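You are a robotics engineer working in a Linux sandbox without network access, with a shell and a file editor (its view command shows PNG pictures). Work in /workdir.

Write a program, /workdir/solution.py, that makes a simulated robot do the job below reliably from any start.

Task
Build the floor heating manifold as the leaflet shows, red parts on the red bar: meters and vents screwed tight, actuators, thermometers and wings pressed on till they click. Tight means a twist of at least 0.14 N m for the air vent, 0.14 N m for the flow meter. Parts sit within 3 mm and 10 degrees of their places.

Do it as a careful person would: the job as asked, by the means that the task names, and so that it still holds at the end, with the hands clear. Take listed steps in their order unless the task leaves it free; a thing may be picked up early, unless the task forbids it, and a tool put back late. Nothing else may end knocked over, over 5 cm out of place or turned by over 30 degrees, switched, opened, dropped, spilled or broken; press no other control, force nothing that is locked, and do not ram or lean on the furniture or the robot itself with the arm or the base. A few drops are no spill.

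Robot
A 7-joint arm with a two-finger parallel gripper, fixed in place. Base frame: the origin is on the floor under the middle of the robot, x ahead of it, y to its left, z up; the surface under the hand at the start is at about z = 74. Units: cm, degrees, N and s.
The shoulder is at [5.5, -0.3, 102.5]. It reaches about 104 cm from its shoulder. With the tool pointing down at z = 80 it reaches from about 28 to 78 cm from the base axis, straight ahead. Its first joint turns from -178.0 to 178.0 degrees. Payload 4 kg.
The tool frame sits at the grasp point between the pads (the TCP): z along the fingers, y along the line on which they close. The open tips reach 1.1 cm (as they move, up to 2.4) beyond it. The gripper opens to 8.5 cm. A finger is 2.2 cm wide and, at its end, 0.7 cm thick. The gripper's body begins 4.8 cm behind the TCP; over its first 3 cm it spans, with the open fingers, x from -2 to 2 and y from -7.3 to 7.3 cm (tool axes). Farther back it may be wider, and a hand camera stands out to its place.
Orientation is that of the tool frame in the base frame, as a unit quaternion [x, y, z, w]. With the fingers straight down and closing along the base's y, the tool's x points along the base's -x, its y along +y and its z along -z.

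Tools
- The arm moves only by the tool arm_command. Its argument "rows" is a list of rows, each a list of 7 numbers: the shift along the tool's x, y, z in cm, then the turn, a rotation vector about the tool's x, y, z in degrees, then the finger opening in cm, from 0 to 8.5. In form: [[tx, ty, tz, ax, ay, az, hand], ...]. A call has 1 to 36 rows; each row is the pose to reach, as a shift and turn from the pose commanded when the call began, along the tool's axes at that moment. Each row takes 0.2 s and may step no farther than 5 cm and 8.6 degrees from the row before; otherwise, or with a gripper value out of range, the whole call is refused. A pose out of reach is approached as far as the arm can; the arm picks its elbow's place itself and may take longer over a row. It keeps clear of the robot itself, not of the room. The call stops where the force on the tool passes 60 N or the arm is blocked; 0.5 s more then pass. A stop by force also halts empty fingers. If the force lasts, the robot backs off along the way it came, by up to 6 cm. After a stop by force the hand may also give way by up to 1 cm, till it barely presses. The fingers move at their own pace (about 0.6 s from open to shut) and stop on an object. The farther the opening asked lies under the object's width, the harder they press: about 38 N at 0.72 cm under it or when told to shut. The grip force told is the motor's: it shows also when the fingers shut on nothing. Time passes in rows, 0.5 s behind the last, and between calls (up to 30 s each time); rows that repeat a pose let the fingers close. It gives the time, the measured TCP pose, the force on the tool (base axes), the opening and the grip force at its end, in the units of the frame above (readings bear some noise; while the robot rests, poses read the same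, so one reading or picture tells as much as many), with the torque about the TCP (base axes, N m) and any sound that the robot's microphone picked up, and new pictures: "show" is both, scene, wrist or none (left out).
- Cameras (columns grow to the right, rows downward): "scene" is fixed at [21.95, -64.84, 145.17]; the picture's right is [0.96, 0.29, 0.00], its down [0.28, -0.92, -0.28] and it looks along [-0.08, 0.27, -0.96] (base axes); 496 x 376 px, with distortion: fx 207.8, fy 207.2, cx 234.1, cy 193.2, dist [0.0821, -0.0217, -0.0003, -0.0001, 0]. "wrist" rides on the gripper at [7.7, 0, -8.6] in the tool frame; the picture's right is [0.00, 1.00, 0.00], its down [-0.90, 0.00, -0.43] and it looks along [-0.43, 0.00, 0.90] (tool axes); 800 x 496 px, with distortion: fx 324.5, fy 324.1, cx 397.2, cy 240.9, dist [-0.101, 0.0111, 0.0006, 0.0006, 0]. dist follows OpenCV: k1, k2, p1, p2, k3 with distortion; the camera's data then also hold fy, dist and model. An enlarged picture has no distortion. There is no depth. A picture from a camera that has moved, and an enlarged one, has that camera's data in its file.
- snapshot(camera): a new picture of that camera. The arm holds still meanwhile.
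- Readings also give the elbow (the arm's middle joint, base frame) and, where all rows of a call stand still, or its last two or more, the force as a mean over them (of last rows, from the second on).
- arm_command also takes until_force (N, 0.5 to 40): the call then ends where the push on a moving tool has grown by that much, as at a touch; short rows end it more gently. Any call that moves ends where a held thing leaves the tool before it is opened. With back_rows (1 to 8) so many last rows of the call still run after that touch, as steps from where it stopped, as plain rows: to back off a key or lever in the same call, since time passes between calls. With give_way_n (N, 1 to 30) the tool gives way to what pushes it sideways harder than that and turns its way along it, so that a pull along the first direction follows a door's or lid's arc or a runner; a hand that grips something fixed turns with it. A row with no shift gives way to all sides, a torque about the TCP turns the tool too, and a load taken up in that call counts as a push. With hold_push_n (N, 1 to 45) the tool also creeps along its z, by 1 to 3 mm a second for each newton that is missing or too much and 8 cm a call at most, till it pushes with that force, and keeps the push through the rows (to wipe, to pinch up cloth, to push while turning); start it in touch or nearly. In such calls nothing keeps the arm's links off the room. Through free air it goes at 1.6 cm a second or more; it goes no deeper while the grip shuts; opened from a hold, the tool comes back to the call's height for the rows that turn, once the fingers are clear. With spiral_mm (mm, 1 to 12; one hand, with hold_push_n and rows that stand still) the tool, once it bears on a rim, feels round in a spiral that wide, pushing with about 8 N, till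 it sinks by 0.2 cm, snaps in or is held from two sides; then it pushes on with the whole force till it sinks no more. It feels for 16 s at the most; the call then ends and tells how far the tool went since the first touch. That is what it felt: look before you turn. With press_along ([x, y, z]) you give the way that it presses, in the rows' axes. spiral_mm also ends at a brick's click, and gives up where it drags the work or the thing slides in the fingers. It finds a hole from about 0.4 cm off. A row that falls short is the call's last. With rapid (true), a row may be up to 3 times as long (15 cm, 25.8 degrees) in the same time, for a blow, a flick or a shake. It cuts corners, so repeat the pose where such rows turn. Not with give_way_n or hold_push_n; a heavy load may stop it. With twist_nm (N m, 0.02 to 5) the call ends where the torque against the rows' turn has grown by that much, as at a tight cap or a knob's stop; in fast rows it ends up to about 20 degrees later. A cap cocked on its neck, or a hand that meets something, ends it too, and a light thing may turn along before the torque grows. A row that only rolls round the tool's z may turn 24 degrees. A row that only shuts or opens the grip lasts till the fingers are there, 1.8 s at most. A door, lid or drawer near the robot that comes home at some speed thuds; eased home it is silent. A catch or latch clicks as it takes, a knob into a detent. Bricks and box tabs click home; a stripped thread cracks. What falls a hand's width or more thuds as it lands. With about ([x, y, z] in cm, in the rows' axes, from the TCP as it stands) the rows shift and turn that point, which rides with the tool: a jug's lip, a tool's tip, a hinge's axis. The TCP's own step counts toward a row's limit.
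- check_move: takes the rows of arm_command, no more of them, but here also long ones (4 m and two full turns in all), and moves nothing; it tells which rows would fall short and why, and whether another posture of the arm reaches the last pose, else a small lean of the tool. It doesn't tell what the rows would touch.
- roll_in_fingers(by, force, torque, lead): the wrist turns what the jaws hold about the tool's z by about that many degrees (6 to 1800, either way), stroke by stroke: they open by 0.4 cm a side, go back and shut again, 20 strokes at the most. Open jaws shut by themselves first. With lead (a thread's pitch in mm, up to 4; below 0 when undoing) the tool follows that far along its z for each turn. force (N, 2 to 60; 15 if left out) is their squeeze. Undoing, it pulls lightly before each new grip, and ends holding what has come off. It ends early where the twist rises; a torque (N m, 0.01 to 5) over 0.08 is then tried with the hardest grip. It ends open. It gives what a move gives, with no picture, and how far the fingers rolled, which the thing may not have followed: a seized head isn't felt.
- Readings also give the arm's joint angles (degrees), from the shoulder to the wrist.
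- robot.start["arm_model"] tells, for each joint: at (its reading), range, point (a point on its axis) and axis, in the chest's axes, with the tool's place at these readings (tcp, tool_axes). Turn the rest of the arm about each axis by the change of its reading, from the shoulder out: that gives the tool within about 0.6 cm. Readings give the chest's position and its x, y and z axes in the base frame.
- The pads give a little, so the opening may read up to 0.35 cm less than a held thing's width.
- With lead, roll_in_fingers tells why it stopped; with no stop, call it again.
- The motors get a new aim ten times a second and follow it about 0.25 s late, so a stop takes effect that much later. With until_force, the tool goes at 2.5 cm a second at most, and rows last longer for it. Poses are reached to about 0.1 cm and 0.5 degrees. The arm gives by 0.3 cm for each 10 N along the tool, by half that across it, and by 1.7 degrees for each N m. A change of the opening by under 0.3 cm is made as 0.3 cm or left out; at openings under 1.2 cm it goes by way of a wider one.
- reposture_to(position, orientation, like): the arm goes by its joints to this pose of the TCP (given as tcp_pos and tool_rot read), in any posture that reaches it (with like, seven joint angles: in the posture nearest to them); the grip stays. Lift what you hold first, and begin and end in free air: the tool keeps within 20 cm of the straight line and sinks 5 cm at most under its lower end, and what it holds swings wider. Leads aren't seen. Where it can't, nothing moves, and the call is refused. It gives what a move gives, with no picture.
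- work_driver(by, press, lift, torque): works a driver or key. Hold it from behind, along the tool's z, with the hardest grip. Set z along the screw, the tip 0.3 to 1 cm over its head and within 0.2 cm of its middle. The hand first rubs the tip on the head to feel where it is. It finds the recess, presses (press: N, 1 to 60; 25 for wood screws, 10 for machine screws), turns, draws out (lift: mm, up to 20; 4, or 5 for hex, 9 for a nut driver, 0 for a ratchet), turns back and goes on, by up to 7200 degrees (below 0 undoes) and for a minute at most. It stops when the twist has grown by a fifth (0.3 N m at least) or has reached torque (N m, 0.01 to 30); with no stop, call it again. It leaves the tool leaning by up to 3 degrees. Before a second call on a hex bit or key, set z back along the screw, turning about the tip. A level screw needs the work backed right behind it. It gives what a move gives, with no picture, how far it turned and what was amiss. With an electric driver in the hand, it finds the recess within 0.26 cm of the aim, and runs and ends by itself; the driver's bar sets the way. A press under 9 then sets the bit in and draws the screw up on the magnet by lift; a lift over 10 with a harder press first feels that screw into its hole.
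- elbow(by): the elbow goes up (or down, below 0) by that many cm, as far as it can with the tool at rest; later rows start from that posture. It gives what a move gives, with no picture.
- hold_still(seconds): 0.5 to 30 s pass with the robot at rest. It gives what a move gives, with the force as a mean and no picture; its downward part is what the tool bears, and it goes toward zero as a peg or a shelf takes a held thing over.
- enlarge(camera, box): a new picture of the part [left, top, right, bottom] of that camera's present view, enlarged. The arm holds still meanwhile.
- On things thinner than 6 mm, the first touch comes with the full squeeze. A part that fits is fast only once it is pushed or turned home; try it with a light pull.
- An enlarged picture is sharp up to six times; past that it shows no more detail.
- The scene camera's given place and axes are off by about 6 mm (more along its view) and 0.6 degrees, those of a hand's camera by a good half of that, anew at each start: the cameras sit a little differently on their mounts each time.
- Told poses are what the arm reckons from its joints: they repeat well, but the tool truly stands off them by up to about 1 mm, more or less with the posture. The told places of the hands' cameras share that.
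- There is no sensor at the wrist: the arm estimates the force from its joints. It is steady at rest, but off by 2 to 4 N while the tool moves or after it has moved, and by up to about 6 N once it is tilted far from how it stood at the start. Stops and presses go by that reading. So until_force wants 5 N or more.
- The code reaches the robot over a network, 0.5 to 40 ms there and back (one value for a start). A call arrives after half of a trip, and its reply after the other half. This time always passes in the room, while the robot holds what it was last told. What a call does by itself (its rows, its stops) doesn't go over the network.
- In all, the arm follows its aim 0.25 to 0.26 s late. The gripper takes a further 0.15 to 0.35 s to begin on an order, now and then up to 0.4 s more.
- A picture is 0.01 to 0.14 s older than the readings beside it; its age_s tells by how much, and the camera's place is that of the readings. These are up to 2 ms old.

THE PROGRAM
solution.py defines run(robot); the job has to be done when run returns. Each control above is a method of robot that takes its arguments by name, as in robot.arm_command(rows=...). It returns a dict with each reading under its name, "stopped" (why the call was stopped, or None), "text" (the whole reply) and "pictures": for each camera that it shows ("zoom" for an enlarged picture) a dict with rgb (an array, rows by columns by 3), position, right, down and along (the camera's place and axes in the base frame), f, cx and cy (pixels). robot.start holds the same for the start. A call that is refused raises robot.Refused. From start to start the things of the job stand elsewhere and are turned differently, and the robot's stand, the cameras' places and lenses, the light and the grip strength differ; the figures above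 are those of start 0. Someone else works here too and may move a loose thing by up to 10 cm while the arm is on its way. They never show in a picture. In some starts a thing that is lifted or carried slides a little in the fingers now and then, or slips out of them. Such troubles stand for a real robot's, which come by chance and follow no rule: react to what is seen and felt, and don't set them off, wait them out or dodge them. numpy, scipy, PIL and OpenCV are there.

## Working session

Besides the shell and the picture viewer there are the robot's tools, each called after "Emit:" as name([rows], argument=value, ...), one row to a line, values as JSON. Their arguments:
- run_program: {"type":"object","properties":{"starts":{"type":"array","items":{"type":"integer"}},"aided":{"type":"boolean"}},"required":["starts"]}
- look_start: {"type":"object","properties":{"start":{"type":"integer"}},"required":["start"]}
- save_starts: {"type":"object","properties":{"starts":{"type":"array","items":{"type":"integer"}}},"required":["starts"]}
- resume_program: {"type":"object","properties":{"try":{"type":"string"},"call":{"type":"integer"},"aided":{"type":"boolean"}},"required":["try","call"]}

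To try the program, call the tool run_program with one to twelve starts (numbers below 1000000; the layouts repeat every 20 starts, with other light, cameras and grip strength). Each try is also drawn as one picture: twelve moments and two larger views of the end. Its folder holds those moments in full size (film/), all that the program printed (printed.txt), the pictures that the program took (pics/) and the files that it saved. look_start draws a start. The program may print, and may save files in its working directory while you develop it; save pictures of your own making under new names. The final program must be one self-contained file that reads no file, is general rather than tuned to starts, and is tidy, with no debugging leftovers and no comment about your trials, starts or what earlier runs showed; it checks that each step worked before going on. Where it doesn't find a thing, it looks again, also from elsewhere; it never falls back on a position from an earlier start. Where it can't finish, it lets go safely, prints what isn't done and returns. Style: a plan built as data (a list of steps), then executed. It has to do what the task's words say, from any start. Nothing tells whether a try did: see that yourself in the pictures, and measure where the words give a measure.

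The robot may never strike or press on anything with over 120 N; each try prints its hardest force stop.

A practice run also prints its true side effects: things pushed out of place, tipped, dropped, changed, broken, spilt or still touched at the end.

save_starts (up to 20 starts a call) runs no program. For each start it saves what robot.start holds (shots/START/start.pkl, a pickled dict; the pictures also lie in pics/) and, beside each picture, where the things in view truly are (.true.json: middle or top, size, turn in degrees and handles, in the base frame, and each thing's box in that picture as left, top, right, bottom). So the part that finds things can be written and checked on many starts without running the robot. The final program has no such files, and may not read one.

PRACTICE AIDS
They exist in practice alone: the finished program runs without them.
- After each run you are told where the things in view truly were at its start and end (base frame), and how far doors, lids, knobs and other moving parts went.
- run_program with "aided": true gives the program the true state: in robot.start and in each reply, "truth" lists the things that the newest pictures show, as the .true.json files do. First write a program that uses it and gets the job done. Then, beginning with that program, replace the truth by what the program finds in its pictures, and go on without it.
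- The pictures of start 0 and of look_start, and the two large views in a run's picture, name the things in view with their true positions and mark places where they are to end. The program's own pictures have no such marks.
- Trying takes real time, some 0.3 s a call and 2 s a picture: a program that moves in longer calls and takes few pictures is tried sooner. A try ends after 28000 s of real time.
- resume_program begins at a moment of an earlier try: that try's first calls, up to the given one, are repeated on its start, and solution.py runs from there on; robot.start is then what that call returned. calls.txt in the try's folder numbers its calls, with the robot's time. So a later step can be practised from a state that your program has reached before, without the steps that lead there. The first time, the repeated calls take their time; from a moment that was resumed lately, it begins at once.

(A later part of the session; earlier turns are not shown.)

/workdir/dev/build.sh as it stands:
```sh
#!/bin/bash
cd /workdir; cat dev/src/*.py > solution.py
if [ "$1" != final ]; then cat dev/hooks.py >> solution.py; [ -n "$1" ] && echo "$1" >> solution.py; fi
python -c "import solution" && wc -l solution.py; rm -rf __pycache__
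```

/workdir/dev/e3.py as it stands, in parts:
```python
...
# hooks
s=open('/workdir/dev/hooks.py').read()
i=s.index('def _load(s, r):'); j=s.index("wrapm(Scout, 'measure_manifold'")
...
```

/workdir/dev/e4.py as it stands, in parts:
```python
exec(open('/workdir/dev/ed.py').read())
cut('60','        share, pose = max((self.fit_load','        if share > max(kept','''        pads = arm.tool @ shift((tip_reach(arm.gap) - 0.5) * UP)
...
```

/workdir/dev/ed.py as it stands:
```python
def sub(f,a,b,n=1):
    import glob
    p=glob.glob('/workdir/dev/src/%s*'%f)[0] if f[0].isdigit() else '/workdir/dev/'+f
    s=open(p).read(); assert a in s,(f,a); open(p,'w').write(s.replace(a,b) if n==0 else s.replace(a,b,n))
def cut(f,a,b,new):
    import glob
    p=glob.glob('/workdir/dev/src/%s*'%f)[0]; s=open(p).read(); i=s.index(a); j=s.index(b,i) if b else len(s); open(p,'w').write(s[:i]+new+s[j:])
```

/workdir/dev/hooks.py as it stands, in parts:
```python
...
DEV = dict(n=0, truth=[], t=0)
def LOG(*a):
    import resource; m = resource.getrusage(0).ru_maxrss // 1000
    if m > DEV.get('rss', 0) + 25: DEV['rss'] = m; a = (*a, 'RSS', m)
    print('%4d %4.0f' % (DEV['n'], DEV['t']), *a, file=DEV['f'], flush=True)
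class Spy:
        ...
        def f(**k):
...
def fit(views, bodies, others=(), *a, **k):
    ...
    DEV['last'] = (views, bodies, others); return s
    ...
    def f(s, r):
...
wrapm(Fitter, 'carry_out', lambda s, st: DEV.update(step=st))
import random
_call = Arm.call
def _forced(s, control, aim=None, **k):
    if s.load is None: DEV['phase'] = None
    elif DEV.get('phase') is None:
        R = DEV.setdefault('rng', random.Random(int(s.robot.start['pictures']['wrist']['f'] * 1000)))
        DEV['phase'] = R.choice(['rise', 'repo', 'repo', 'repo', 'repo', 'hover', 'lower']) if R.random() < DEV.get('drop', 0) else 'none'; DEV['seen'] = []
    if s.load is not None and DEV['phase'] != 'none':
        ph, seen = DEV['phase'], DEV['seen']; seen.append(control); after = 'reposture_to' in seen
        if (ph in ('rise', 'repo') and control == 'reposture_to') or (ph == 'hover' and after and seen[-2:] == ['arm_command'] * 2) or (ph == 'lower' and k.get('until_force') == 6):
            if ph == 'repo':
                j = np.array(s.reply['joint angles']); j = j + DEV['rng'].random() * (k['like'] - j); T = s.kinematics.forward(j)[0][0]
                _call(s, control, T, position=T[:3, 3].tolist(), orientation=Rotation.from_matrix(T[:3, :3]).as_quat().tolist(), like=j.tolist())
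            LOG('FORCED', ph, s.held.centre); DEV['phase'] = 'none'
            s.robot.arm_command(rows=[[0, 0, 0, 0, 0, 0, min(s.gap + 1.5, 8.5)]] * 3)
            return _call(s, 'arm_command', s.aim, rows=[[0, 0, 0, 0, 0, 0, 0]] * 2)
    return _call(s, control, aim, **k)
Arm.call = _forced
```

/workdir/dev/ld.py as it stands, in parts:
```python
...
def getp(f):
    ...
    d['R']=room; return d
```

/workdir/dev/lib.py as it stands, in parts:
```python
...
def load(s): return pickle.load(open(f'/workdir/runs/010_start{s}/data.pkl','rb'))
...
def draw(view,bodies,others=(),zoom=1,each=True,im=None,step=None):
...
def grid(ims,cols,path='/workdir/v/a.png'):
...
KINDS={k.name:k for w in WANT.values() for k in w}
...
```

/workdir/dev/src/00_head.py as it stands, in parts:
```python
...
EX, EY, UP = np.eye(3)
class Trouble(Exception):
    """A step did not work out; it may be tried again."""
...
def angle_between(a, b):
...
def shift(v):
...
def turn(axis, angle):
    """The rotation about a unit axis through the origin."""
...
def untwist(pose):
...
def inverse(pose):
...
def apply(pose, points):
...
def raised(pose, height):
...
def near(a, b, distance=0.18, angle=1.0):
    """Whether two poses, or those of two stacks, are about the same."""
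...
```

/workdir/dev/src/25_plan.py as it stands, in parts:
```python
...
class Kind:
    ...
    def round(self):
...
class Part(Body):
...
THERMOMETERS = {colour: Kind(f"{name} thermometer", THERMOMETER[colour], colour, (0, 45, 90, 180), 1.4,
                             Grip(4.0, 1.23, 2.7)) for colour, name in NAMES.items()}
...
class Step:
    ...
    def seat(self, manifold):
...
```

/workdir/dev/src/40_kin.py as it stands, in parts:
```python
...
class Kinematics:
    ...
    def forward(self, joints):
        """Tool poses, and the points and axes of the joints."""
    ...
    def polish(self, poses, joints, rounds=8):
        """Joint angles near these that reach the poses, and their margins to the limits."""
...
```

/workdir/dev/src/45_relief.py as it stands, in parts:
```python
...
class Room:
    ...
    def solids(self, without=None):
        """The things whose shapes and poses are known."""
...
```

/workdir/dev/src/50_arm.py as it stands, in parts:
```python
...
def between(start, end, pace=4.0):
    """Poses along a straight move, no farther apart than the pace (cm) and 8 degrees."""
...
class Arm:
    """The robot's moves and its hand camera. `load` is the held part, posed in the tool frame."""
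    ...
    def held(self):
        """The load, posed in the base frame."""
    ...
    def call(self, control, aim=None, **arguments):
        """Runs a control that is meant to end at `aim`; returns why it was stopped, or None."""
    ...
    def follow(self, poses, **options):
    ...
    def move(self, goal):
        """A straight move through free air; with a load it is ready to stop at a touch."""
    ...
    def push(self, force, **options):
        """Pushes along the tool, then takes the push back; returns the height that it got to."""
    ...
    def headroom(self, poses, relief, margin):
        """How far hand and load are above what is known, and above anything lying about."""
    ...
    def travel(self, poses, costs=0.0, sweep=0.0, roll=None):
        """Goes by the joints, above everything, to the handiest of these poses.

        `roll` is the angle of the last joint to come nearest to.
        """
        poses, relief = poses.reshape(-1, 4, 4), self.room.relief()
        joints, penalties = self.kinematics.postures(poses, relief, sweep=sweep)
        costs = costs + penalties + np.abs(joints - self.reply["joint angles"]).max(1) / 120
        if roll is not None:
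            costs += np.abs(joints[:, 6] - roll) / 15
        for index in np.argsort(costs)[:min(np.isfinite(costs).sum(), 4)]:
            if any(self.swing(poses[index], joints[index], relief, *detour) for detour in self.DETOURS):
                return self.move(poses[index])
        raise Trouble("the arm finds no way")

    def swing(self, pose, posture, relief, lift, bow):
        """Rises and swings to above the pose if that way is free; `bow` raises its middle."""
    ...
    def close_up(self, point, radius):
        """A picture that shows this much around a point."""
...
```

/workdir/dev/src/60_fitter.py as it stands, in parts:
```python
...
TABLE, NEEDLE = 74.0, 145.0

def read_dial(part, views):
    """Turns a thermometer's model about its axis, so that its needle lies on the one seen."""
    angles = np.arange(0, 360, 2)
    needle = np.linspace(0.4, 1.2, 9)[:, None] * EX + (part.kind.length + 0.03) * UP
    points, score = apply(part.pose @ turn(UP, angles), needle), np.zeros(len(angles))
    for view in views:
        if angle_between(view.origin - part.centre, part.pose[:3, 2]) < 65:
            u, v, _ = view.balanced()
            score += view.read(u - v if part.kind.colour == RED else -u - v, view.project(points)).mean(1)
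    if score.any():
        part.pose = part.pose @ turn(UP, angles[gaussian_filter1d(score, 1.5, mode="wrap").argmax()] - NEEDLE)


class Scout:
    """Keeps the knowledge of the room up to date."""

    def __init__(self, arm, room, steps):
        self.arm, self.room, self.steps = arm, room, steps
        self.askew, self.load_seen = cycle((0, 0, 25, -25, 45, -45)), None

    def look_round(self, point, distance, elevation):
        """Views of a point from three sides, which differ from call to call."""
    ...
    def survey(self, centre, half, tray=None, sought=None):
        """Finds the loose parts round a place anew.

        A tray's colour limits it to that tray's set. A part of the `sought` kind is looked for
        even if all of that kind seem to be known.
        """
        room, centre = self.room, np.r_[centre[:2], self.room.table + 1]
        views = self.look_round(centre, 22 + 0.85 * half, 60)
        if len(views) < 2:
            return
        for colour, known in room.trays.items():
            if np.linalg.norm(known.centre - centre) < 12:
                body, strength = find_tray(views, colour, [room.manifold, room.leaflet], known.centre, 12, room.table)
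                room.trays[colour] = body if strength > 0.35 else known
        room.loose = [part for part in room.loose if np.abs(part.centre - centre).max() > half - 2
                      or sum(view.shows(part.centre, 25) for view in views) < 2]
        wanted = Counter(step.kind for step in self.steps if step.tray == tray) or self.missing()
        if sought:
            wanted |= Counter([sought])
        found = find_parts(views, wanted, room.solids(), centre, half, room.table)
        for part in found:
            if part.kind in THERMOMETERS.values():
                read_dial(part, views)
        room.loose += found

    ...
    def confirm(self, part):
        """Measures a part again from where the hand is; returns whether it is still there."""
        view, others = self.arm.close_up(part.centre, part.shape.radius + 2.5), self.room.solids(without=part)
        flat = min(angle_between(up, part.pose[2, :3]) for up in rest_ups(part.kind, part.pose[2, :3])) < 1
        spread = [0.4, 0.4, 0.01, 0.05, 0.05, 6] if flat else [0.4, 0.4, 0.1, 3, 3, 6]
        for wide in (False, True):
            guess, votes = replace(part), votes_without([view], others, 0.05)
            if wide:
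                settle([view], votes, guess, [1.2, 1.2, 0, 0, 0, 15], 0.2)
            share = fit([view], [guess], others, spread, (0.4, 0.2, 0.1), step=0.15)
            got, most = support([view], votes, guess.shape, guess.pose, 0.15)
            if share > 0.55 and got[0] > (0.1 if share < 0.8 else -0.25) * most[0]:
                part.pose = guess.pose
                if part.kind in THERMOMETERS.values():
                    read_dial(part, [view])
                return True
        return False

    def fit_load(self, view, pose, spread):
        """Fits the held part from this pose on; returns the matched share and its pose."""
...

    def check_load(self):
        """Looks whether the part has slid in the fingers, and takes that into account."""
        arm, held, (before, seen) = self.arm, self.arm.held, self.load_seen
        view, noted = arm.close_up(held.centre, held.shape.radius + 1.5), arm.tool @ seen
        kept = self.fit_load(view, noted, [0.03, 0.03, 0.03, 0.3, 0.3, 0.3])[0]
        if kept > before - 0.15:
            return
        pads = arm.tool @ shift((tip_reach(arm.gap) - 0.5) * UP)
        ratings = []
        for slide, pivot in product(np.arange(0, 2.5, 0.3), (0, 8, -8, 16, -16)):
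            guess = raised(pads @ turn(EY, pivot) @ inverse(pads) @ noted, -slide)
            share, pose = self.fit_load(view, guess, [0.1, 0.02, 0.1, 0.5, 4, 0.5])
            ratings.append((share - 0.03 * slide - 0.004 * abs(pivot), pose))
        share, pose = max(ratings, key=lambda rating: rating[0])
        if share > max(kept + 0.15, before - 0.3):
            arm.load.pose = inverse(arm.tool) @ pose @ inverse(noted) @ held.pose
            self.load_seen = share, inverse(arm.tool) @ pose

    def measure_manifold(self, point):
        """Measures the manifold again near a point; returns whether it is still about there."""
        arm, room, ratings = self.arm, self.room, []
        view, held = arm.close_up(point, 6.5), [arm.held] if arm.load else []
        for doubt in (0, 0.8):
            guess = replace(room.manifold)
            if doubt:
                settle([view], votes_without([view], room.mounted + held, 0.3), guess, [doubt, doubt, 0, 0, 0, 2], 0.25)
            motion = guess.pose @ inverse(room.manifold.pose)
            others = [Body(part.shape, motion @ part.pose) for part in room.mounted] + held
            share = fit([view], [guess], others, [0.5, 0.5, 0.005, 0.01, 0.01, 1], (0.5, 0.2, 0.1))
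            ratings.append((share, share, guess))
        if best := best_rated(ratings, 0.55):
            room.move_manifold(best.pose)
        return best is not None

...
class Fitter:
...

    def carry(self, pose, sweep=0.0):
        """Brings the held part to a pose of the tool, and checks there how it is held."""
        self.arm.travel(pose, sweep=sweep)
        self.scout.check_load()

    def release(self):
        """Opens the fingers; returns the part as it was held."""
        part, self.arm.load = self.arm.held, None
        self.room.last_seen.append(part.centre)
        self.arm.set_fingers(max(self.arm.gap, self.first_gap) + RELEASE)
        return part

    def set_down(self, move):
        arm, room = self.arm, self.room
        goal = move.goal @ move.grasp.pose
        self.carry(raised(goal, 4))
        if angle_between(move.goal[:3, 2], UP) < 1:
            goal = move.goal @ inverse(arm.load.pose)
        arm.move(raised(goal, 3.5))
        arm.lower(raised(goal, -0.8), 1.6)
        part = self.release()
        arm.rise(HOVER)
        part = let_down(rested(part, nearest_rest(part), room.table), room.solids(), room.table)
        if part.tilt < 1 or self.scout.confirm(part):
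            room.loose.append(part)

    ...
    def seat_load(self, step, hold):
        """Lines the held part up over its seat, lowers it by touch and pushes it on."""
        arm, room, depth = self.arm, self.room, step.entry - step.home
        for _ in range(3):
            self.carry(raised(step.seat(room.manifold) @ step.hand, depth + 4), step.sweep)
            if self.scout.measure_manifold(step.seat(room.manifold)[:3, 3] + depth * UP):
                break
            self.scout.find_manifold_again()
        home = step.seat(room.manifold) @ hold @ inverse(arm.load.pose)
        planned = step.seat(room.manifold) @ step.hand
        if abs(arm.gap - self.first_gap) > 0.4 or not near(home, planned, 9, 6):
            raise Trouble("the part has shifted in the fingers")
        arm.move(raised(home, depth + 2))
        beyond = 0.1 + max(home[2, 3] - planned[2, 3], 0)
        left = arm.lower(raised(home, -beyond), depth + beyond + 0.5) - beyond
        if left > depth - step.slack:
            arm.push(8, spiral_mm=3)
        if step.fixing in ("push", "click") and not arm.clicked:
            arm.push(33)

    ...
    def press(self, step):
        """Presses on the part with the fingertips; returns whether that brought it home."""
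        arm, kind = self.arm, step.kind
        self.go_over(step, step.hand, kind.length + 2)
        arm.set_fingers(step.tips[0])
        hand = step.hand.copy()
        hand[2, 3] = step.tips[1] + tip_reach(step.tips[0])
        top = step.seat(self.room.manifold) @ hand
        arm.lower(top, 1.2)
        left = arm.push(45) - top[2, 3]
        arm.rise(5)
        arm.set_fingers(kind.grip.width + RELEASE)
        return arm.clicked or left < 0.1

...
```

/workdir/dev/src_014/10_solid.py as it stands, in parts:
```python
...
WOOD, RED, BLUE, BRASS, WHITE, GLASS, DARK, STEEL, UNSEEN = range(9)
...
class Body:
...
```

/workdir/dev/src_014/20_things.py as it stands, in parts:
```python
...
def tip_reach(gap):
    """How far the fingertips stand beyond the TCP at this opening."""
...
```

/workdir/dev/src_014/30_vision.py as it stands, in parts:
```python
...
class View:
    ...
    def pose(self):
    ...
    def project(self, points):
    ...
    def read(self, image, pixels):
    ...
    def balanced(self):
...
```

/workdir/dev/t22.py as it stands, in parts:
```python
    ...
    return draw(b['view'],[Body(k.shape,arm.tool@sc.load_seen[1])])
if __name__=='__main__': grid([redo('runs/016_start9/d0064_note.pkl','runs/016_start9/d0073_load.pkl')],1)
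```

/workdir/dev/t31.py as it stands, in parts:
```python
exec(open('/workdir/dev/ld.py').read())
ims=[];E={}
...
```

View /workdir/v/a.png

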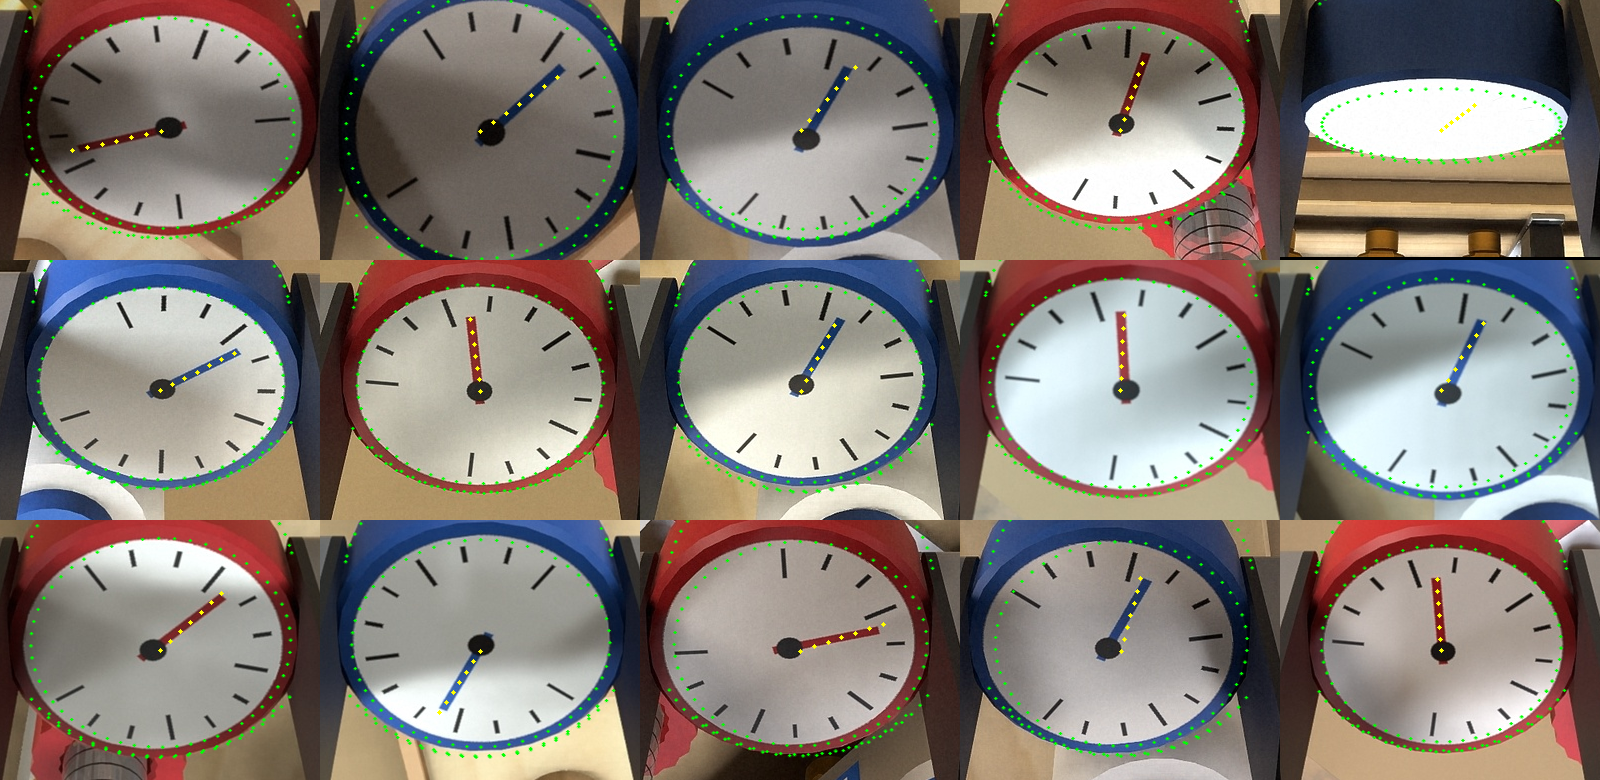

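```bash
cd /workdir; cat dev/ed.py; cp -r dev/src dev/src_017; cat > /tmp/e.py <<'E'
exec(open('/workdir/dev/ed.py').read())
cut('60','def read_dial','class Scout','''def read_dial(part, views):
    """Turns a thermometer's model about its axis, so that its needle points as the one seen."""
    angles, score = np.arange(360), np.zeros(360)
    strips = [[along, aside, part.kind.length + 0.03] for aside in np.linspace(-0.3, 0.3, 21)
              for along in np.linspace(0.3, 1.2, 13)]
    points = apply(part.pose @ turn(UP, angles), strips)
    for view in views:
        if angle_between(view.origin - part.centre, part.pose[:3, 2]) < 65:
            u, v, _ = view.balanced()
            colour = view.read(u - v if part.kind.colour == RED else -u - v, view.project(points))
            score += gaussian_filter1d(colour.reshape(360, 21, 13).mean(2), 1.5, 1).max(1)
    if score.any():
        part.pose = part.pose @ turn(UP, gaussian_filter1d(score, 3, mode="wrap").argmax() - NEEDLE)


''')
E
python /tmp/e.py; python dev/t31.py | awk '{print $1,$4,$6}' | sed 's/_start/:/; s/.pkl//' | paste - - - -; python dev/t31.py | tail -2
```

```text
def sub(f,a,b,n=1):
    import glob
    p=glob.glob('/workdir/dev/src/%s*'%f)[0] if f[0].isdigit() else '/workdir/dev/'+f
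    s=open(p).read(); assert a in s,(f,a); open(p,'w').write(s.replace(a,b) if n==0 else s.replace(a,b,n))
def cut(f,a,b,new):
    import glob
    p=glob.glob('/workdir/dev/src/%s*'%f)[0]; s=open(p).read(); i=s.index(a); j=s.index(b,i) if b else len(s); open(p,'w').write(s[:i]+new+s[j:])
014:0/d0661_confirm 0.6 0.6	014:0/d0669_load -1.6 -0.6	014:0/d0692_load -0.1 0.9	014:0/d0699_confirm -0.0 1.0
014:0/d0707_load 0.1 0.1	014:13/d0628_confirm -0.0 -0.0	014:13/d0636_load 1.1 0.1	014:13/d0659_load 4.2 4.2
014:13/d0666_confirm 4.1 1.1	014:13/d0674_load 2.3 -0.7	014:14/d0697_confirm 1.3 0.3	014:14/d0705_load 0.3 0.3
014:14/d0720_confirm 0.6 -0.4	014:14/d0728_load 2.2 0.2	014:16/d0758_confirm 3.0 1.0	014:16/d0766_load 2.7 0.7
014:16/d0781_confirm 1.0 -0.0	014:16/d0789_load 5.5 0.5	014:18/d1063_confirm 1.0 0.0	014:18/d1071_load 1.7 0.7
014:18/d1084_confirm 0.9 -0.1	014:18/d1092_load 1.6 0.6	014:2/d0839_confirm 1.5 0.5	014:2/d0847_load 2.3 1.3
014:2/d0862_confirm 3.0 0.0	014:2/d0870_load 1.4 -1.6	014:6/d0767_confirm 1.0 1.0	014:6/d0775_load 1.9 -0.1
014:6/d0790_confirm 1.3 0.3	014:6/d0798_load 0.8 3.8	017:1/d0738_confirm -0.7 0.3	017:1/d0866_confirm 1.5 0.5
017:1/d0875_load 0.1 0.1	017:10/d0705_confirm 1.5 0.5	017:10/d0714_load 0.7 0.7	017:10/d0721_confirm 0.7 0.7
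017:10/d0730_load 1.3 0.3	017:10/d0745_confirm 2.6 0.6	017:10/d0765_confirm 0.9 -0.1	017:10/d0774_load 2.5 0.5
017:11/d0690_confirm 0.7 0.7	017:11/d0699_load 1.8 0.8	017:11/d0714_confirm 2.0 -0.0	017:11/d0723_load 0.9 -0.1
017:12/d0839_confirm 1.9 0.9	017:12/d0906_load 65.1 65.1	017:12/d0913_confirm 65.1 0.1	017:12/d0916_confirm 2.1 0.1
017:12/d0925_load 1.3 0.3	017:12/d0940_confirm 1.2 0.2	017:12/d0949_load 1.9 -0.1	017:15/d0846_confirm 0.8 -0.2
017:15/d0855_load -0.4 -1.4	017:15/d0871_confirm 0.6 0.6	017:15/d0880_load 1.9 -0.1	017:17/d0771_confirm 2.5 0.5
017:17/d0780_load -0.5 0.5	017:17/d0794_confirm 2.6 0.6	017:17/d0803_load 0.9 -0.1	017:19/d0858_confirm 1.1 1.1
017:19/d0867_load 1.5 0.5	017:19/d0891_confirm -0.0 -0.0	017:19/d0900_load 2.0 1.0	017:4/d0859_confirm 2.0 1.0
017:4/d0868_load 0.6 0.6	017:4/d0892_load -4.7 0.3	017:4/d0899_confirm -4.7 0.3	017:4/d0908_load -5.9 1.1
017:5/d0660_confirm 1.7 0.7	017:5/d0669_load -0.3 -0.3	017:5/d0684_confirm 1.4 0.4	017:5/d0693_load 2.2 0.2
017:7/d0799_confirm 0.5 0.5	017:7/d0808_load 1.2 1.2	017:7/d0823_confirm 1.6 0.6	017:7/d0832_load 2.2 0.2
017:8/d0851_confirm -0.7 0.3	017:8/d0860_load 0.8 -0.2	017:8/d0867_confirm 0.8 -0.2	017:8/d0876_load 2.1 0.1
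017:8/d0891_confirm 0.1 0.1	017:8/d0900_load 3.3 0.3	confirm 0.38665267881505927 	load 10.027796260595641 
confirm 41 0.3944146665529338 0.38665267881505927 1.0884142617089765
load 41 1.9979252198380968 10.027796260595641 65.10386226957166
```

```bash
cd /workdir; cat > /tmp/e.py <<'E'
exec(open('/workdir/dev/ed.py').read())
# dial
sub('60','''    angles, score = np.arange(360), np.zeros(360)
''','''    if part.kind not in THERMOMETERS.values():
        return
    angles, score = np.arange(360), np.zeros(360)
''')
sub('60','''            if part.kind in THERMOMETERS.values():
                read_dial(part, views)
''','''            read_dial(part, views)
''')
sub('60','''                if part.kind in THERMOMETERS.values():
                    read_dial(part, [view])
''','''                read_dial(part, [view])
''')
cut('60','    def check_load','    def measure_manifold','''    def check_load(self):
        """Measures the part again in the fingers; returns the share of its outline that matches."""
        arm, held, (before, seen) = self.arm, self.arm.held, self.load_seen
        view, noted = arm.close_up(held.centre, held.shape.radius + 1.5), arm.tool @ seen
        share = self.fit_load(view, noted, [0.03, 0.03, 0.03, 0.3, 0.3, 0.3])[0]
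        if share < before - 0.15:
            better, pose = self.find_slid_load(view, noted)
            if better > max(share + 0.15, before - 0.3):
                share, held.pose = better, pose @ inverse(noted) @ held.pose
                self.load_seen = share, inverse(arm.tool) @ pose
        read_dial(held, [view])
        arm.load.pose = inverse(arm.tool) @ held.pose
        return share

    def find_slid_load(self, view, noted):
        """The best fit of the held part after a slide down and a turn between the pads."""
        arm, ratings = self.arm, []
        pads = arm.tool @ shift((tip_reach(arm.gap) - 0.5) * UP)
        axes, roll = ([EY], 0.5) if arm.load.kind.round else ([EY, UP], 4)
        for slide, (axis, angle) in product(np.arange(0, 2.5, 0.3), [(EY, 0), *product(axes, (8, -8, 16, -16))]):
            guess = raised(pads @ turn(axis, angle) @ inverse(pads) @ noted, -slide)
            share, pose = self.fit_load(view, guess, [0.1, 0.02, 0.1, 0.5, 4, roll])
            ratings.append((share - 0.03 * slide - 0.004 * abs(angle), pose))
        return max(ratings, key=lambda rating: rating[0])

''')
cut('60','    def carry(self','    def release','')
sub('60','''        self.carry(raised(goal, 4))
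''','''        arm.travel(raised(goal, 4))
        self.scout.check_load()
''')
sub('60','''            self.carry(raised(step.seat(room.manifold) @ step.hand, depth + 4), step.sweep)
''','''            arm.travel(raised(step.seat(room.manifold) @ step.hand, depth + 4), sweep=step.sweep)
            matched = self.scout.check_load() > 0.45 or not step.turns
''')
sub('60','''        if abs(arm.gap - self.first_gap) > 0.4 or not near(home, planned, 9, 6):''','''        if not matched or abs(arm.gap - self.first_gap) > 0.4 or not near(home, planned, 9, 6):''')
sub('60','arm.push(45)','arm.push(40)')
# glide
sub('50','''            if any(self.swing(poses[index], joints[index], relief, *detour) for detour in self.DETOURS):
                return self.move(poses[index])
        raise Trouble("the arm finds no way")
''','''            pose, posture = poses[index], joints[index]
            if (self.load and self.glide(pose, posture, relief)
                    or any(self.swing(pose, posture, relief, *detour) for detour in self.DETOURS)):
                return self.move(pose)
        raise Trouble("the arm finds no way")

    def glide(self, pose, posture, relief):
        """Carries the load to above the pose, as low as is safe; returns whether it got there."""
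        share, ends = np.linspace(0, 1, 61)[:, None], np.array([self.aim[:3, 3], pose[:3, 3]])
        path = self.reply["joint angles"] + share * (posture - self.reply["joint angles"])
        tools = self.kinematics.forward(path)[0]
        tools[0], tools[-1] = self.aim, pose
        places = ends[0] + share * (ends[1] - ends[0])
        tools[:, :3, 3] = places * [1, 1, 0] + self.room.table * UP
        heights = self.room.table + 2.2 - self.headroom(tools, relief, 2.5)
        heights[[0, -1]] = np.maximum(heights[[0, -1]], ends[:, 2])
        slope = max(np.linalg.norm(ends[1] - ends[0]), np.abs(path[-1] - path[0]).max() / 5, 4)
        tools[:, 2, 3] = (heights - slope * np.abs(share - share.T)).max(1)
        path, margins = self.kinematics.polish(tools, path, 12)
        if min(margins.min() - 3, self.kinematics.headroom(path, relief).min(),
               15 - np.abs(np.diff(path, axis=0)).max()) < 0:
            return False
        poses = between(self.aim, tools[0], 2.5)
        for tool, following in zip(tools[1:], [*tools[2:], None]):
            if following is None or not near(poses[-1], following, 2.5, 7.9):
                poses += between(poses[-1], tool)
        if stopped := self.follow(poses):
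            raise Trouble(f"a move was stopped: {stopped}")
        return near(self.aim, tools[-1], 0.5, 3) and np.abs(path[-1] - self.reply["joint angles"]).max() < 12
''')
E
python /tmp/e.py; sed -n '/def travel/,/def swing/p' dev/src/50_arm.py | head -20; grep -o "falls\? short[^;]*\|fell short[^;]*" -h runs/01[4-7]*/log.txt | sort | uniq -c | head; grep -h "  \. " runs/017*/log.txt | grep -o "stopped.*" | sed -E 's/[0-9.]+/N/g' | sort | uniq -c
```

```text
    def travel(self, poses, costs=0.0, sweep=0.0, roll=None):
        """Goes by the joints, above everything, to the handiest of these poses.

        `roll` is the angle of the last joint to come nearest to.
        """
        poses, relief = poses.reshape(-1, 4, 4), self.room.relief()
        joints, penalties = self.kinematics.postures(poses, relief, sweep=sweep)
        costs = costs + penalties + np.abs(joints - self.reply["joint angles"]).max(1) / 120
        if roll is not None:
            costs += np.abs(joints[:, 6] - roll) / 15
        for index in np.argsort(costs)[:min(np.isfinite(costs).sum(), 4)]:
            pose, posture = poses[index], joints[index]
            if (self.load and self.glide(pose, posture, relief)
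                    or any(self.swing(pose, posture, relief, *detour) for detour in self.DETOURS)):
                return self.move(pose)
        raise Trouble("the arm finds no way")

    def glide(self, pose, posture, relief):
        """Carries the load to above the pose, as low as is safe; returns whether it got there."""
        share, ends = np.linspace(0, 1, 61)[:, None], np.array([self.aim[:3, 3], pose[:3, 3]])
      6 stopped in row N: it sank and bears again, or is held from two sides;
    237 stopped in row N: the force on the tool changed by as much as was ask
     53 stopped in row N: the force on the tool changed by as much as was aske
      1 stopped in row N: the force on the tool passed its limit at N N (the 
      7 stopped in row N: the held thing left the tool; the commanded pose is 
      3 stopped: the held thing left the tool; the commanded pose is now the m
     57 stopped: the twist at the wrist rose to the torque asked for
```

```bash
cd /workdir; cat > /tmp/e.py <<'E'
exec(open('/workdir/dev/ed.py').read())
sub('50','''        if stopped := self.follow(poses):
            raise Trouble(f"a move was stopped: {stopped}")
        return near(''','''        with suppress(Refusal):
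            if "force" in (self.follow(poses) or ""):
                raise Trouble("the hand met something on its way")
        return near(''')
s=open('/workdir/dev/hooks.py').read(); i=s.index('import random')
s=s[:i]+'''import random
_follow = Arm.follow
def _forced(s, poses, **k):
    if s.load is not None and DEV.get('drop'):
        R = DEV.setdefault('rng', random.Random(hash(tuple(np.round(s.robot.start['pictures']['wrist']['rgb'].mean((0, 1)), 4)))))
        w = 1 if DEV.get('gliding') else 0.25 if k.get('until_force') == 6 else 0
        if R.random() < DEV['drop'] * w:
            n = R.randrange(min(len(poses), 32)) if w == 1 else 0; P = (poses + [poses[-1]] * 4)[:n + 4] if w == 1 else [s.aim] * 3
            LOG('FORCED', w, apply(P[min(n + 2, len(P) - 1)], s.load.centre))
            s.reply = s.robot.arm_command(rows=[[*untwist(inverse(s.aim) @ p).tolist(), 0 if i < n else min(s.gap + 1.5, 8.5)] for i, p in enumerate(P)]); s.aim = s.tool
            s.call('arm_command', s.aim, rows=[[0, 0, 0, 0, 0, 0, 0]] * 2)
    return _follow(s, poses, **k)
Arm.follow = _forced
_glide = Arm.glide
def _gl(s, pose, posture, relief):
    DEV['gliding'] = True; n = DEV['n']
    try: r = _glide(s, pose, posture, relief)
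    finally: DEV['gliding'] = False
    LOG('GLIDE', r, DEV['n'] - n, np.round(s.reply['joint angles'] - posture)); return r
Arm.glide = _gl
'''
open('/workdir/dev/hooks.py','w').write(s)
E
python /tmp/e.py; grep -H " CAL " runs/01[47]_start*/log.txt | cut -c6-170; sed -n '/^def calibrate/,$p' dev/src/30_vision.py
```

```text
014_start0/log.txt:  24   44 CAL table 73.96 [ 0.06 -0.2   0.1  -0.01  0.21 -0.34] err [ 0.04 -0.03 -0.04] tilt 0/0 yaw -134/-134.0
014_start13/log.txt:  24   48 CAL table 74.00 [-0.07 -0.66 -0.86 -0.13 -0.31 -0.14] err [ 0.11 -0.1   0.  ] tilt 0/0 yaw 174/174.0
014_start14/log.txt:  25   47 CAL table 73.94 [ 0.4  -0.05 -0.88 -0.34  0.22 -0.48] err [-0.03  0.01 -0.06] tilt 0/0 yaw -49/-49.0
014_start16/log.txt:  25   44 CAL table 73.96 [ 0.01 -0.27 -0.11 -0.09 -0.46 -0.23] err [-0.12 -0.13 -0.04] tilt 0/0 yaw -134/-134.0
014_start18/log.txt:  24   42 CAL table 74.02 [-0.24  0.13 -0.24  0.05  0.19  0.01] err [ 0.09 -0.04  0.02] tilt 0/0 yaw 44/43.0
014_start2/log.txt:  24   42 CAL table 73.98 [-0.06  0.13 -0.55  0.12  0.36 -0.07] err [ 0.09  0.16 -0.02] tilt 0/0 yaw 139/139.0
014_start6/log.txt:  25   47 CAL table 74.00 [ 0.24  0.24 -1.22 -0.24 -0.1   0.15] err [ 0.   -0.01  0.  ] tilt 0/0 yaw -47/-47.0
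014_start9/log.txt:  23   41 CAL table 73.99 [ 0.24 -0.09  0.4  -0.17  0.15 -0.1 ] err [ 0.   -0.08 -0.01] tilt 0/0 yaw -91/-91.0
017_start1/log.txt:  25   66 CAL table 74.00 [ 0.26 -0.51  0.08 -0.05  0.12 -0.09] err [0.08 0.08 0.  ] tilt 0/0 yaw -5/-5.0
017_start10/log.txt:  25   66 CAL table 73.96 [ 0.33  0.09 -0.01 -0.12  0.16  0.3 ] err [ 0.09  0.05 -0.04] tilt 0/0 yaw 171/171.0
017_start11/log.txt:  25   66 CAL table 73.97 [ 0.   -0.13  0.17  0.29  0.17 -0.24] err [ 0.07  0.07 -0.03] tilt 0/0 yaw -85/-85.0
017_start12/log.txt:  26   68 CAL table 73.94 [ 0.12 -0.13  0.3   0.32  0.01 -0.09] err [-0.23  0.01 -0.06] tilt 0/0 yaw 172/171.0
017_start15/log.txt:  27   66 CAL table 73.99 [ 0.11 -0.22  0.58 -0.13  0.29  0.17] err [-0.02 -0.01 -0.01] tilt 0/0 yaw -138/-138.0
017_start17/log.txt:  26   68 CAL table 73.97 [ 0.08 -0.25 -0.77  0.04 -0.31  0.23] err [-0.02  0.08 -0.03] tilt 0/0 yaw -41/-41.0
017_start19/log.txt:  26   63 CAL table 74.00 [-0.44  0.07  0.07 -0.25 -0.14 -0.25] err [-0.04 -0.02  0.  ] tilt 0/0 yaw -135/-135.0
017_start3/log.txt:  25   65 CAL table 73.96 [ 0.08 -0.05  0.46 -0.05  0.14 -0.05] err [-0.06  0.03 -0.04] tilt 0/0 yaw -90/-90.0
017_start4/log.txt:  26   68 CAL table 73.97 [-0.01  0.15 -0.93 -0.29  0.05  0.02] err [ 0.17  0.08 -0.03] tilt 0/0 yaw 167/167.0
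017_start5/log.txt:  25   63 CAL table 73.99 [-0.22 -0.02  0.56 -0.36  0.22  0.19] err [ 0.04  0.03 -0.01] tilt 0/0 yaw -88/-88.0
017_start7/log.txt:  26   67 CAL table 73.96 [ 0.05  0.09 -0.13  0.06 -0.02  0.14] err [-0.13 -0.02 -0.04] tilt 0/0 yaw 145/145.0
017_start8/log.txt:  25   64 CAL table 74.00 [ 0.57 -0.35  0.43 -0.23  0.19 -0.02] err [-0.01 -0.04  0.  ] tilt 0/0 yaw -94/-94.0
def calibrate(views, manifold, table, doubt):
    """Finds the camera's true seat, and the manifold's pose, from several views of it."""
    eye, start = views[0].eye, manifold.pose
    marks = np.array([(x, y, 7.7) for x in (FIRST_PORT, 0, END_PORT) for y in (-BAR, BAR)])
    seen = []
    for view in views:
        alone = Body(MANIFOLD, start)
        settle([view], [view.votes], alone, [0.7, 0.7, 0.7, 0.5, 0.5, 2], 0.4)
        fit([view], [alone], spread=[1, 1, 1, 1, 1, 2], step=0.4)
        seen.append(view.project(apply(alone.pose, marks)))
    spread = np.array([2, 2, doubt, 5, 0.5, 0.5, 0.8, 0.6, 0.6, 0.6])

    def move(x):
        frame = shift(manifold.centre)
        return frame @ twist(np.r_[x[:3], 0, 0, x[3]]) @ inverse(frame), twist(x[4:])

    def prior():
        return np.r_[0, 0, table - manifold.pose[2, 3], 0, -untwist(eye.mount)]

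    def adopt(x):
        motion, seat = move(x)
        manifold.pose, eye.mount = motion @ manifold.pose, eye.mount @ seat

    def misses(x):
        motion, seat = move(x)
        return np.concatenate([(x - prior()) / spread] + [
            (view.pixels(apply(inverse(view.pose @ seat) @ motion @ start, marks)) - pixels).ravel()
            for view, pixels in zip(views, seen)])

    adopt(least_squares(misses, np.zeros(10), loss="soft_l1").x)
    for reach in (0.25, 0.12):
        x, share = match([Outline(view, [manifold], [], reach) for view in views], move, spread, prior())
        adopt(x)
    return share
```

```bash
cd /workdir; cat > dev/t32.py <<'E'
exec(open('/workdir/dev/ld.py').read())
class A: pass
def redo(fn,fl):
    a=getp(fn); b=getp(fl); k=KINDS[a['before'][0]]; arm=A(); sc=Scout(arm,a['R'],[])
    arm.load=Part(k.shape,a['before'][1],k)
    for d,f in((a,sc.note_load),(b,sc.check_load)):
        arm.tool=d['tool']; arm.gap=d['gap']; arm.held=replace(arm.load,pose=arm.tool@arm.load.pose); arm.close_up=lambda *x:d['view']; sc.room=d['R']; t=time.time(); r=f(); print(r,sc.load_seen[0],untwist(arm.load.pose@inverse(a['before'][1])),time.time()-t)
redo('runs/017_start19/d1017_note.pkl','runs/017_start19/d1022_load.pkl')
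redo('runs/017_start5/'+sorted(f for f in os.listdir('runs/017_start5') if f.endswith('note.pkl'))[-1],'runs/017_start5/d0843_load.pkl')
E
python dev/t32.py; grep -h -A12 "PLAN .* wing.*81\.[0-9]*\] tilt 0" runs/01[47]*/log.txt | grep " LOAD" | awk '{print $4}' | tr '\n' ' '; grep -h -A12 "PLAN .* thermo.*80\.[0-9]*\] tilt 0" runs/01[47]*/log.txt | grep " LOAD" | awk '{print $4}' | tr '\n' ' '; dev/build.sh "DEV['limit']=3300; DEV['drop']=0.03"
```

```text
None 0.9130434782608695 [ 0. -0.  0. -0. -0.  0.] 0.12924647331237793
0.11801242236024845 0.9130434782608695 [ 0. -0.  0. -0. -0.  0.] 3.945669651031494
None 0.8489208633093526 [ 0. -0. -0. -0.  0.  0.] 0.10830950736999512
0.8473282442748091 0.8473282442748091 [ 0.12 -0.02 -0.01 -0.03  0.53 -0.57] 3.8646225929260254
[0.87] [0.86] [0.78] [0.86] [0.98] [1.0] [0.99] [0.98] [0.99] [0.97] [0.99] [0.98] [1.0] [1.0] 2395 solution.py
```

```bash
cd /workdir; cat > dev/t33.py <<'E'
exec(open('/workdir/dev/ld.py').read())
b=getp('runs/017_start19/d1022_load.pkl'); k=KINDS[b['before'][0]]; T=b['tool']; noted=T@b['before'][1]; ims=[]
print([t for t in b['truth'] if 'wing' in t['name']])
for a in (-16,-12,-8,8,12,16):
    g=Body(k.shape,T@turn(UP,a)@inverse(T)@noted); s=fit([b['view']],[g],b['R'].solids(),[.1,.02,.1,.5,4,4],(0.25,.12,.08),T[:3,:3],.1); 
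    g2=replace(g); s2=fit([b['view']],[g2],b['R'].solids(),[.1,.1,.1,4,4,4],(0.25,.12,.08),T[:3,:3],.1)
    print(a,s,untwist(inverse(T)@g.pose@inverse(noted)@T),s2,untwist(inverse(T)@g2.pose@inverse(noted)@T))
    if a in(12,-12): ims+=[draw(b['view'],[g]),draw(b['view'],[g2])]
grid(ims,2)
E
python dev/t33.py
```

```text
[{'name': 'valve wing', 'centre': [44.7, -30.1, 87.5], 'size': [5.4, 1.9, 2.3], 'yaw': -147.0, 'tilt': 0, 'foot_top_z': [86.3, 88.6]}]
-16 0.39655172413793105 [ -0.1    0.    -0.07  -0.07   0.63 -17.58] 0.4166666666666667 [ -0.11   0.01  -0.09  -0.86   0.44 -18.02]
-12 0.4230769230769231 [ -0.11  -0.01  -0.06  -0.04   0.81 -12.66] 0.3779527559055118 [ -0.11  -0.02  -0.06  -0.23   1.06 -12.82]
-8 0.410958904109589 [-0.13 -0.01 -0.05 -0.12  1.17 -8.1 ] 0.42857142857142855 [-0.14 -0.01 -0.03  0.01  1.15 -8.2 ]
8 0.84251968503937 [ 0.01 -0.   -0.16  0.37 -1.42 12.27] 0.8992248062015504 [-0.04  0.   -0.19  1.1  -0.05 12.11]
12 0.8503937007874016 [ 0.01 -0.   -0.16  0.31 -1.39 12.34] 0.8992248062015504 [-0.04  0.   -0.19  1.1  -0.04 12.11]
16 0.8076923076923077 [-0.12 -0.   -0.05  0.31  0.8  12.3 ] 0.896 [-0.06  0.02 -0.09  1.41 -1.5  12.32]
```

View /workdir/v/a.png

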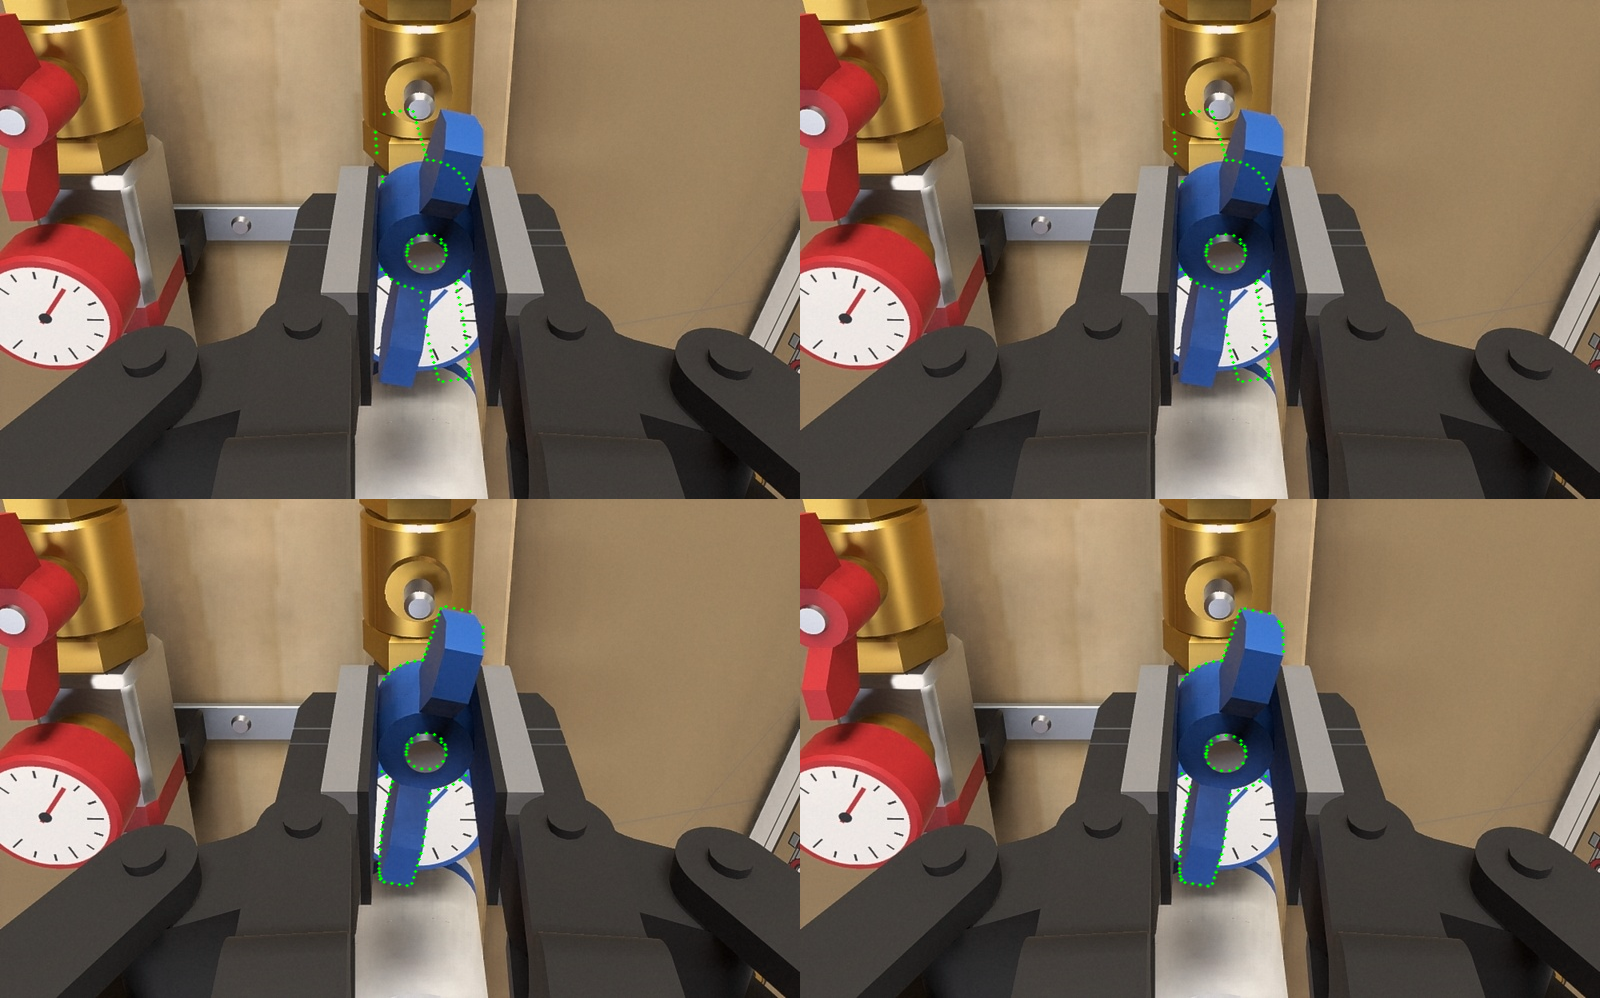

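```bash
cd /workdir; sed -i 's/\[0.1, 0.02, 0.1, 0.5, 4, roll\]/[0.1, 0.07, 0.1, 1.5, 4, roll]/' dev/src/60_fitter.py; python dev/t32.py; python dev/t22.py
```

```text
None 0.9130434782608695 [ 0. -0.  0. -0. -0.  0.] 0.14488840103149414
0.8603076923076923 0.8603076923076923 [-0.09 -0.04 -0.11  1.45 -0.12 11.97] 4.148350477218628
None 0.8489208633093526 [ 0. -0. -0. -0.  0.  0.] 0.10675573348999023
0.8603076923076923 0.8603076923076923 [ 0.12 -0.02  0.    0.06  0.29 -0.58] 4.420438528060913
0.9456521739130435 [-0. -0.  0.  0.  0. -0.] 0.1013026237487793
0.8961437125748503 [ 0.17  0.07  0.16 -0.52 -5.52 -0.05] 1.6962525844573975
```

```bash
cd /workdir; cat > /tmp/e.py <<'E'
exec(open('/workdir/dev/ed.py').read())
sub('60','''        axes, roll = ([EY], 0.5) if arm.load.kind.round else ([EY, UP], 4)
''','''        axes, spread = [EY], [0.1, 0.03, 0.1, 0.5, 4, 0.5]
        if not arm.load.kind.round:
            axes, spread = [EY, UP], [0.1, 0.07, 0.1, 1.5, 4, 4]
''')
sub('60','[0.1, 0.07, 0.1, 1.5, 4, roll]','spread')
E
python /tmp/e.py; python dev/t32.py;  dev/build.sh "DEV['limit']=3300; DEV['drop']=0.03"
```

```text
None 0.9130434782608695 [ 0. -0.  0. -0. -0.  0.] 0.14923310279846191
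0.8603076923076923 0.8603076923076923 [-0.09 -0.04 -0.11  1.45 -0.12 11.97] 4.501021146774292
None 0.8489208633093526 [ 0. -0. -0. -0.  0.  0.] 0.13550329208374023
0.8603076923076923 0.8603076923076923 [ 0.12 -0.02  0.    0.06  0.29 -0.58] 4.6052939891815186
2397 solution.py
```

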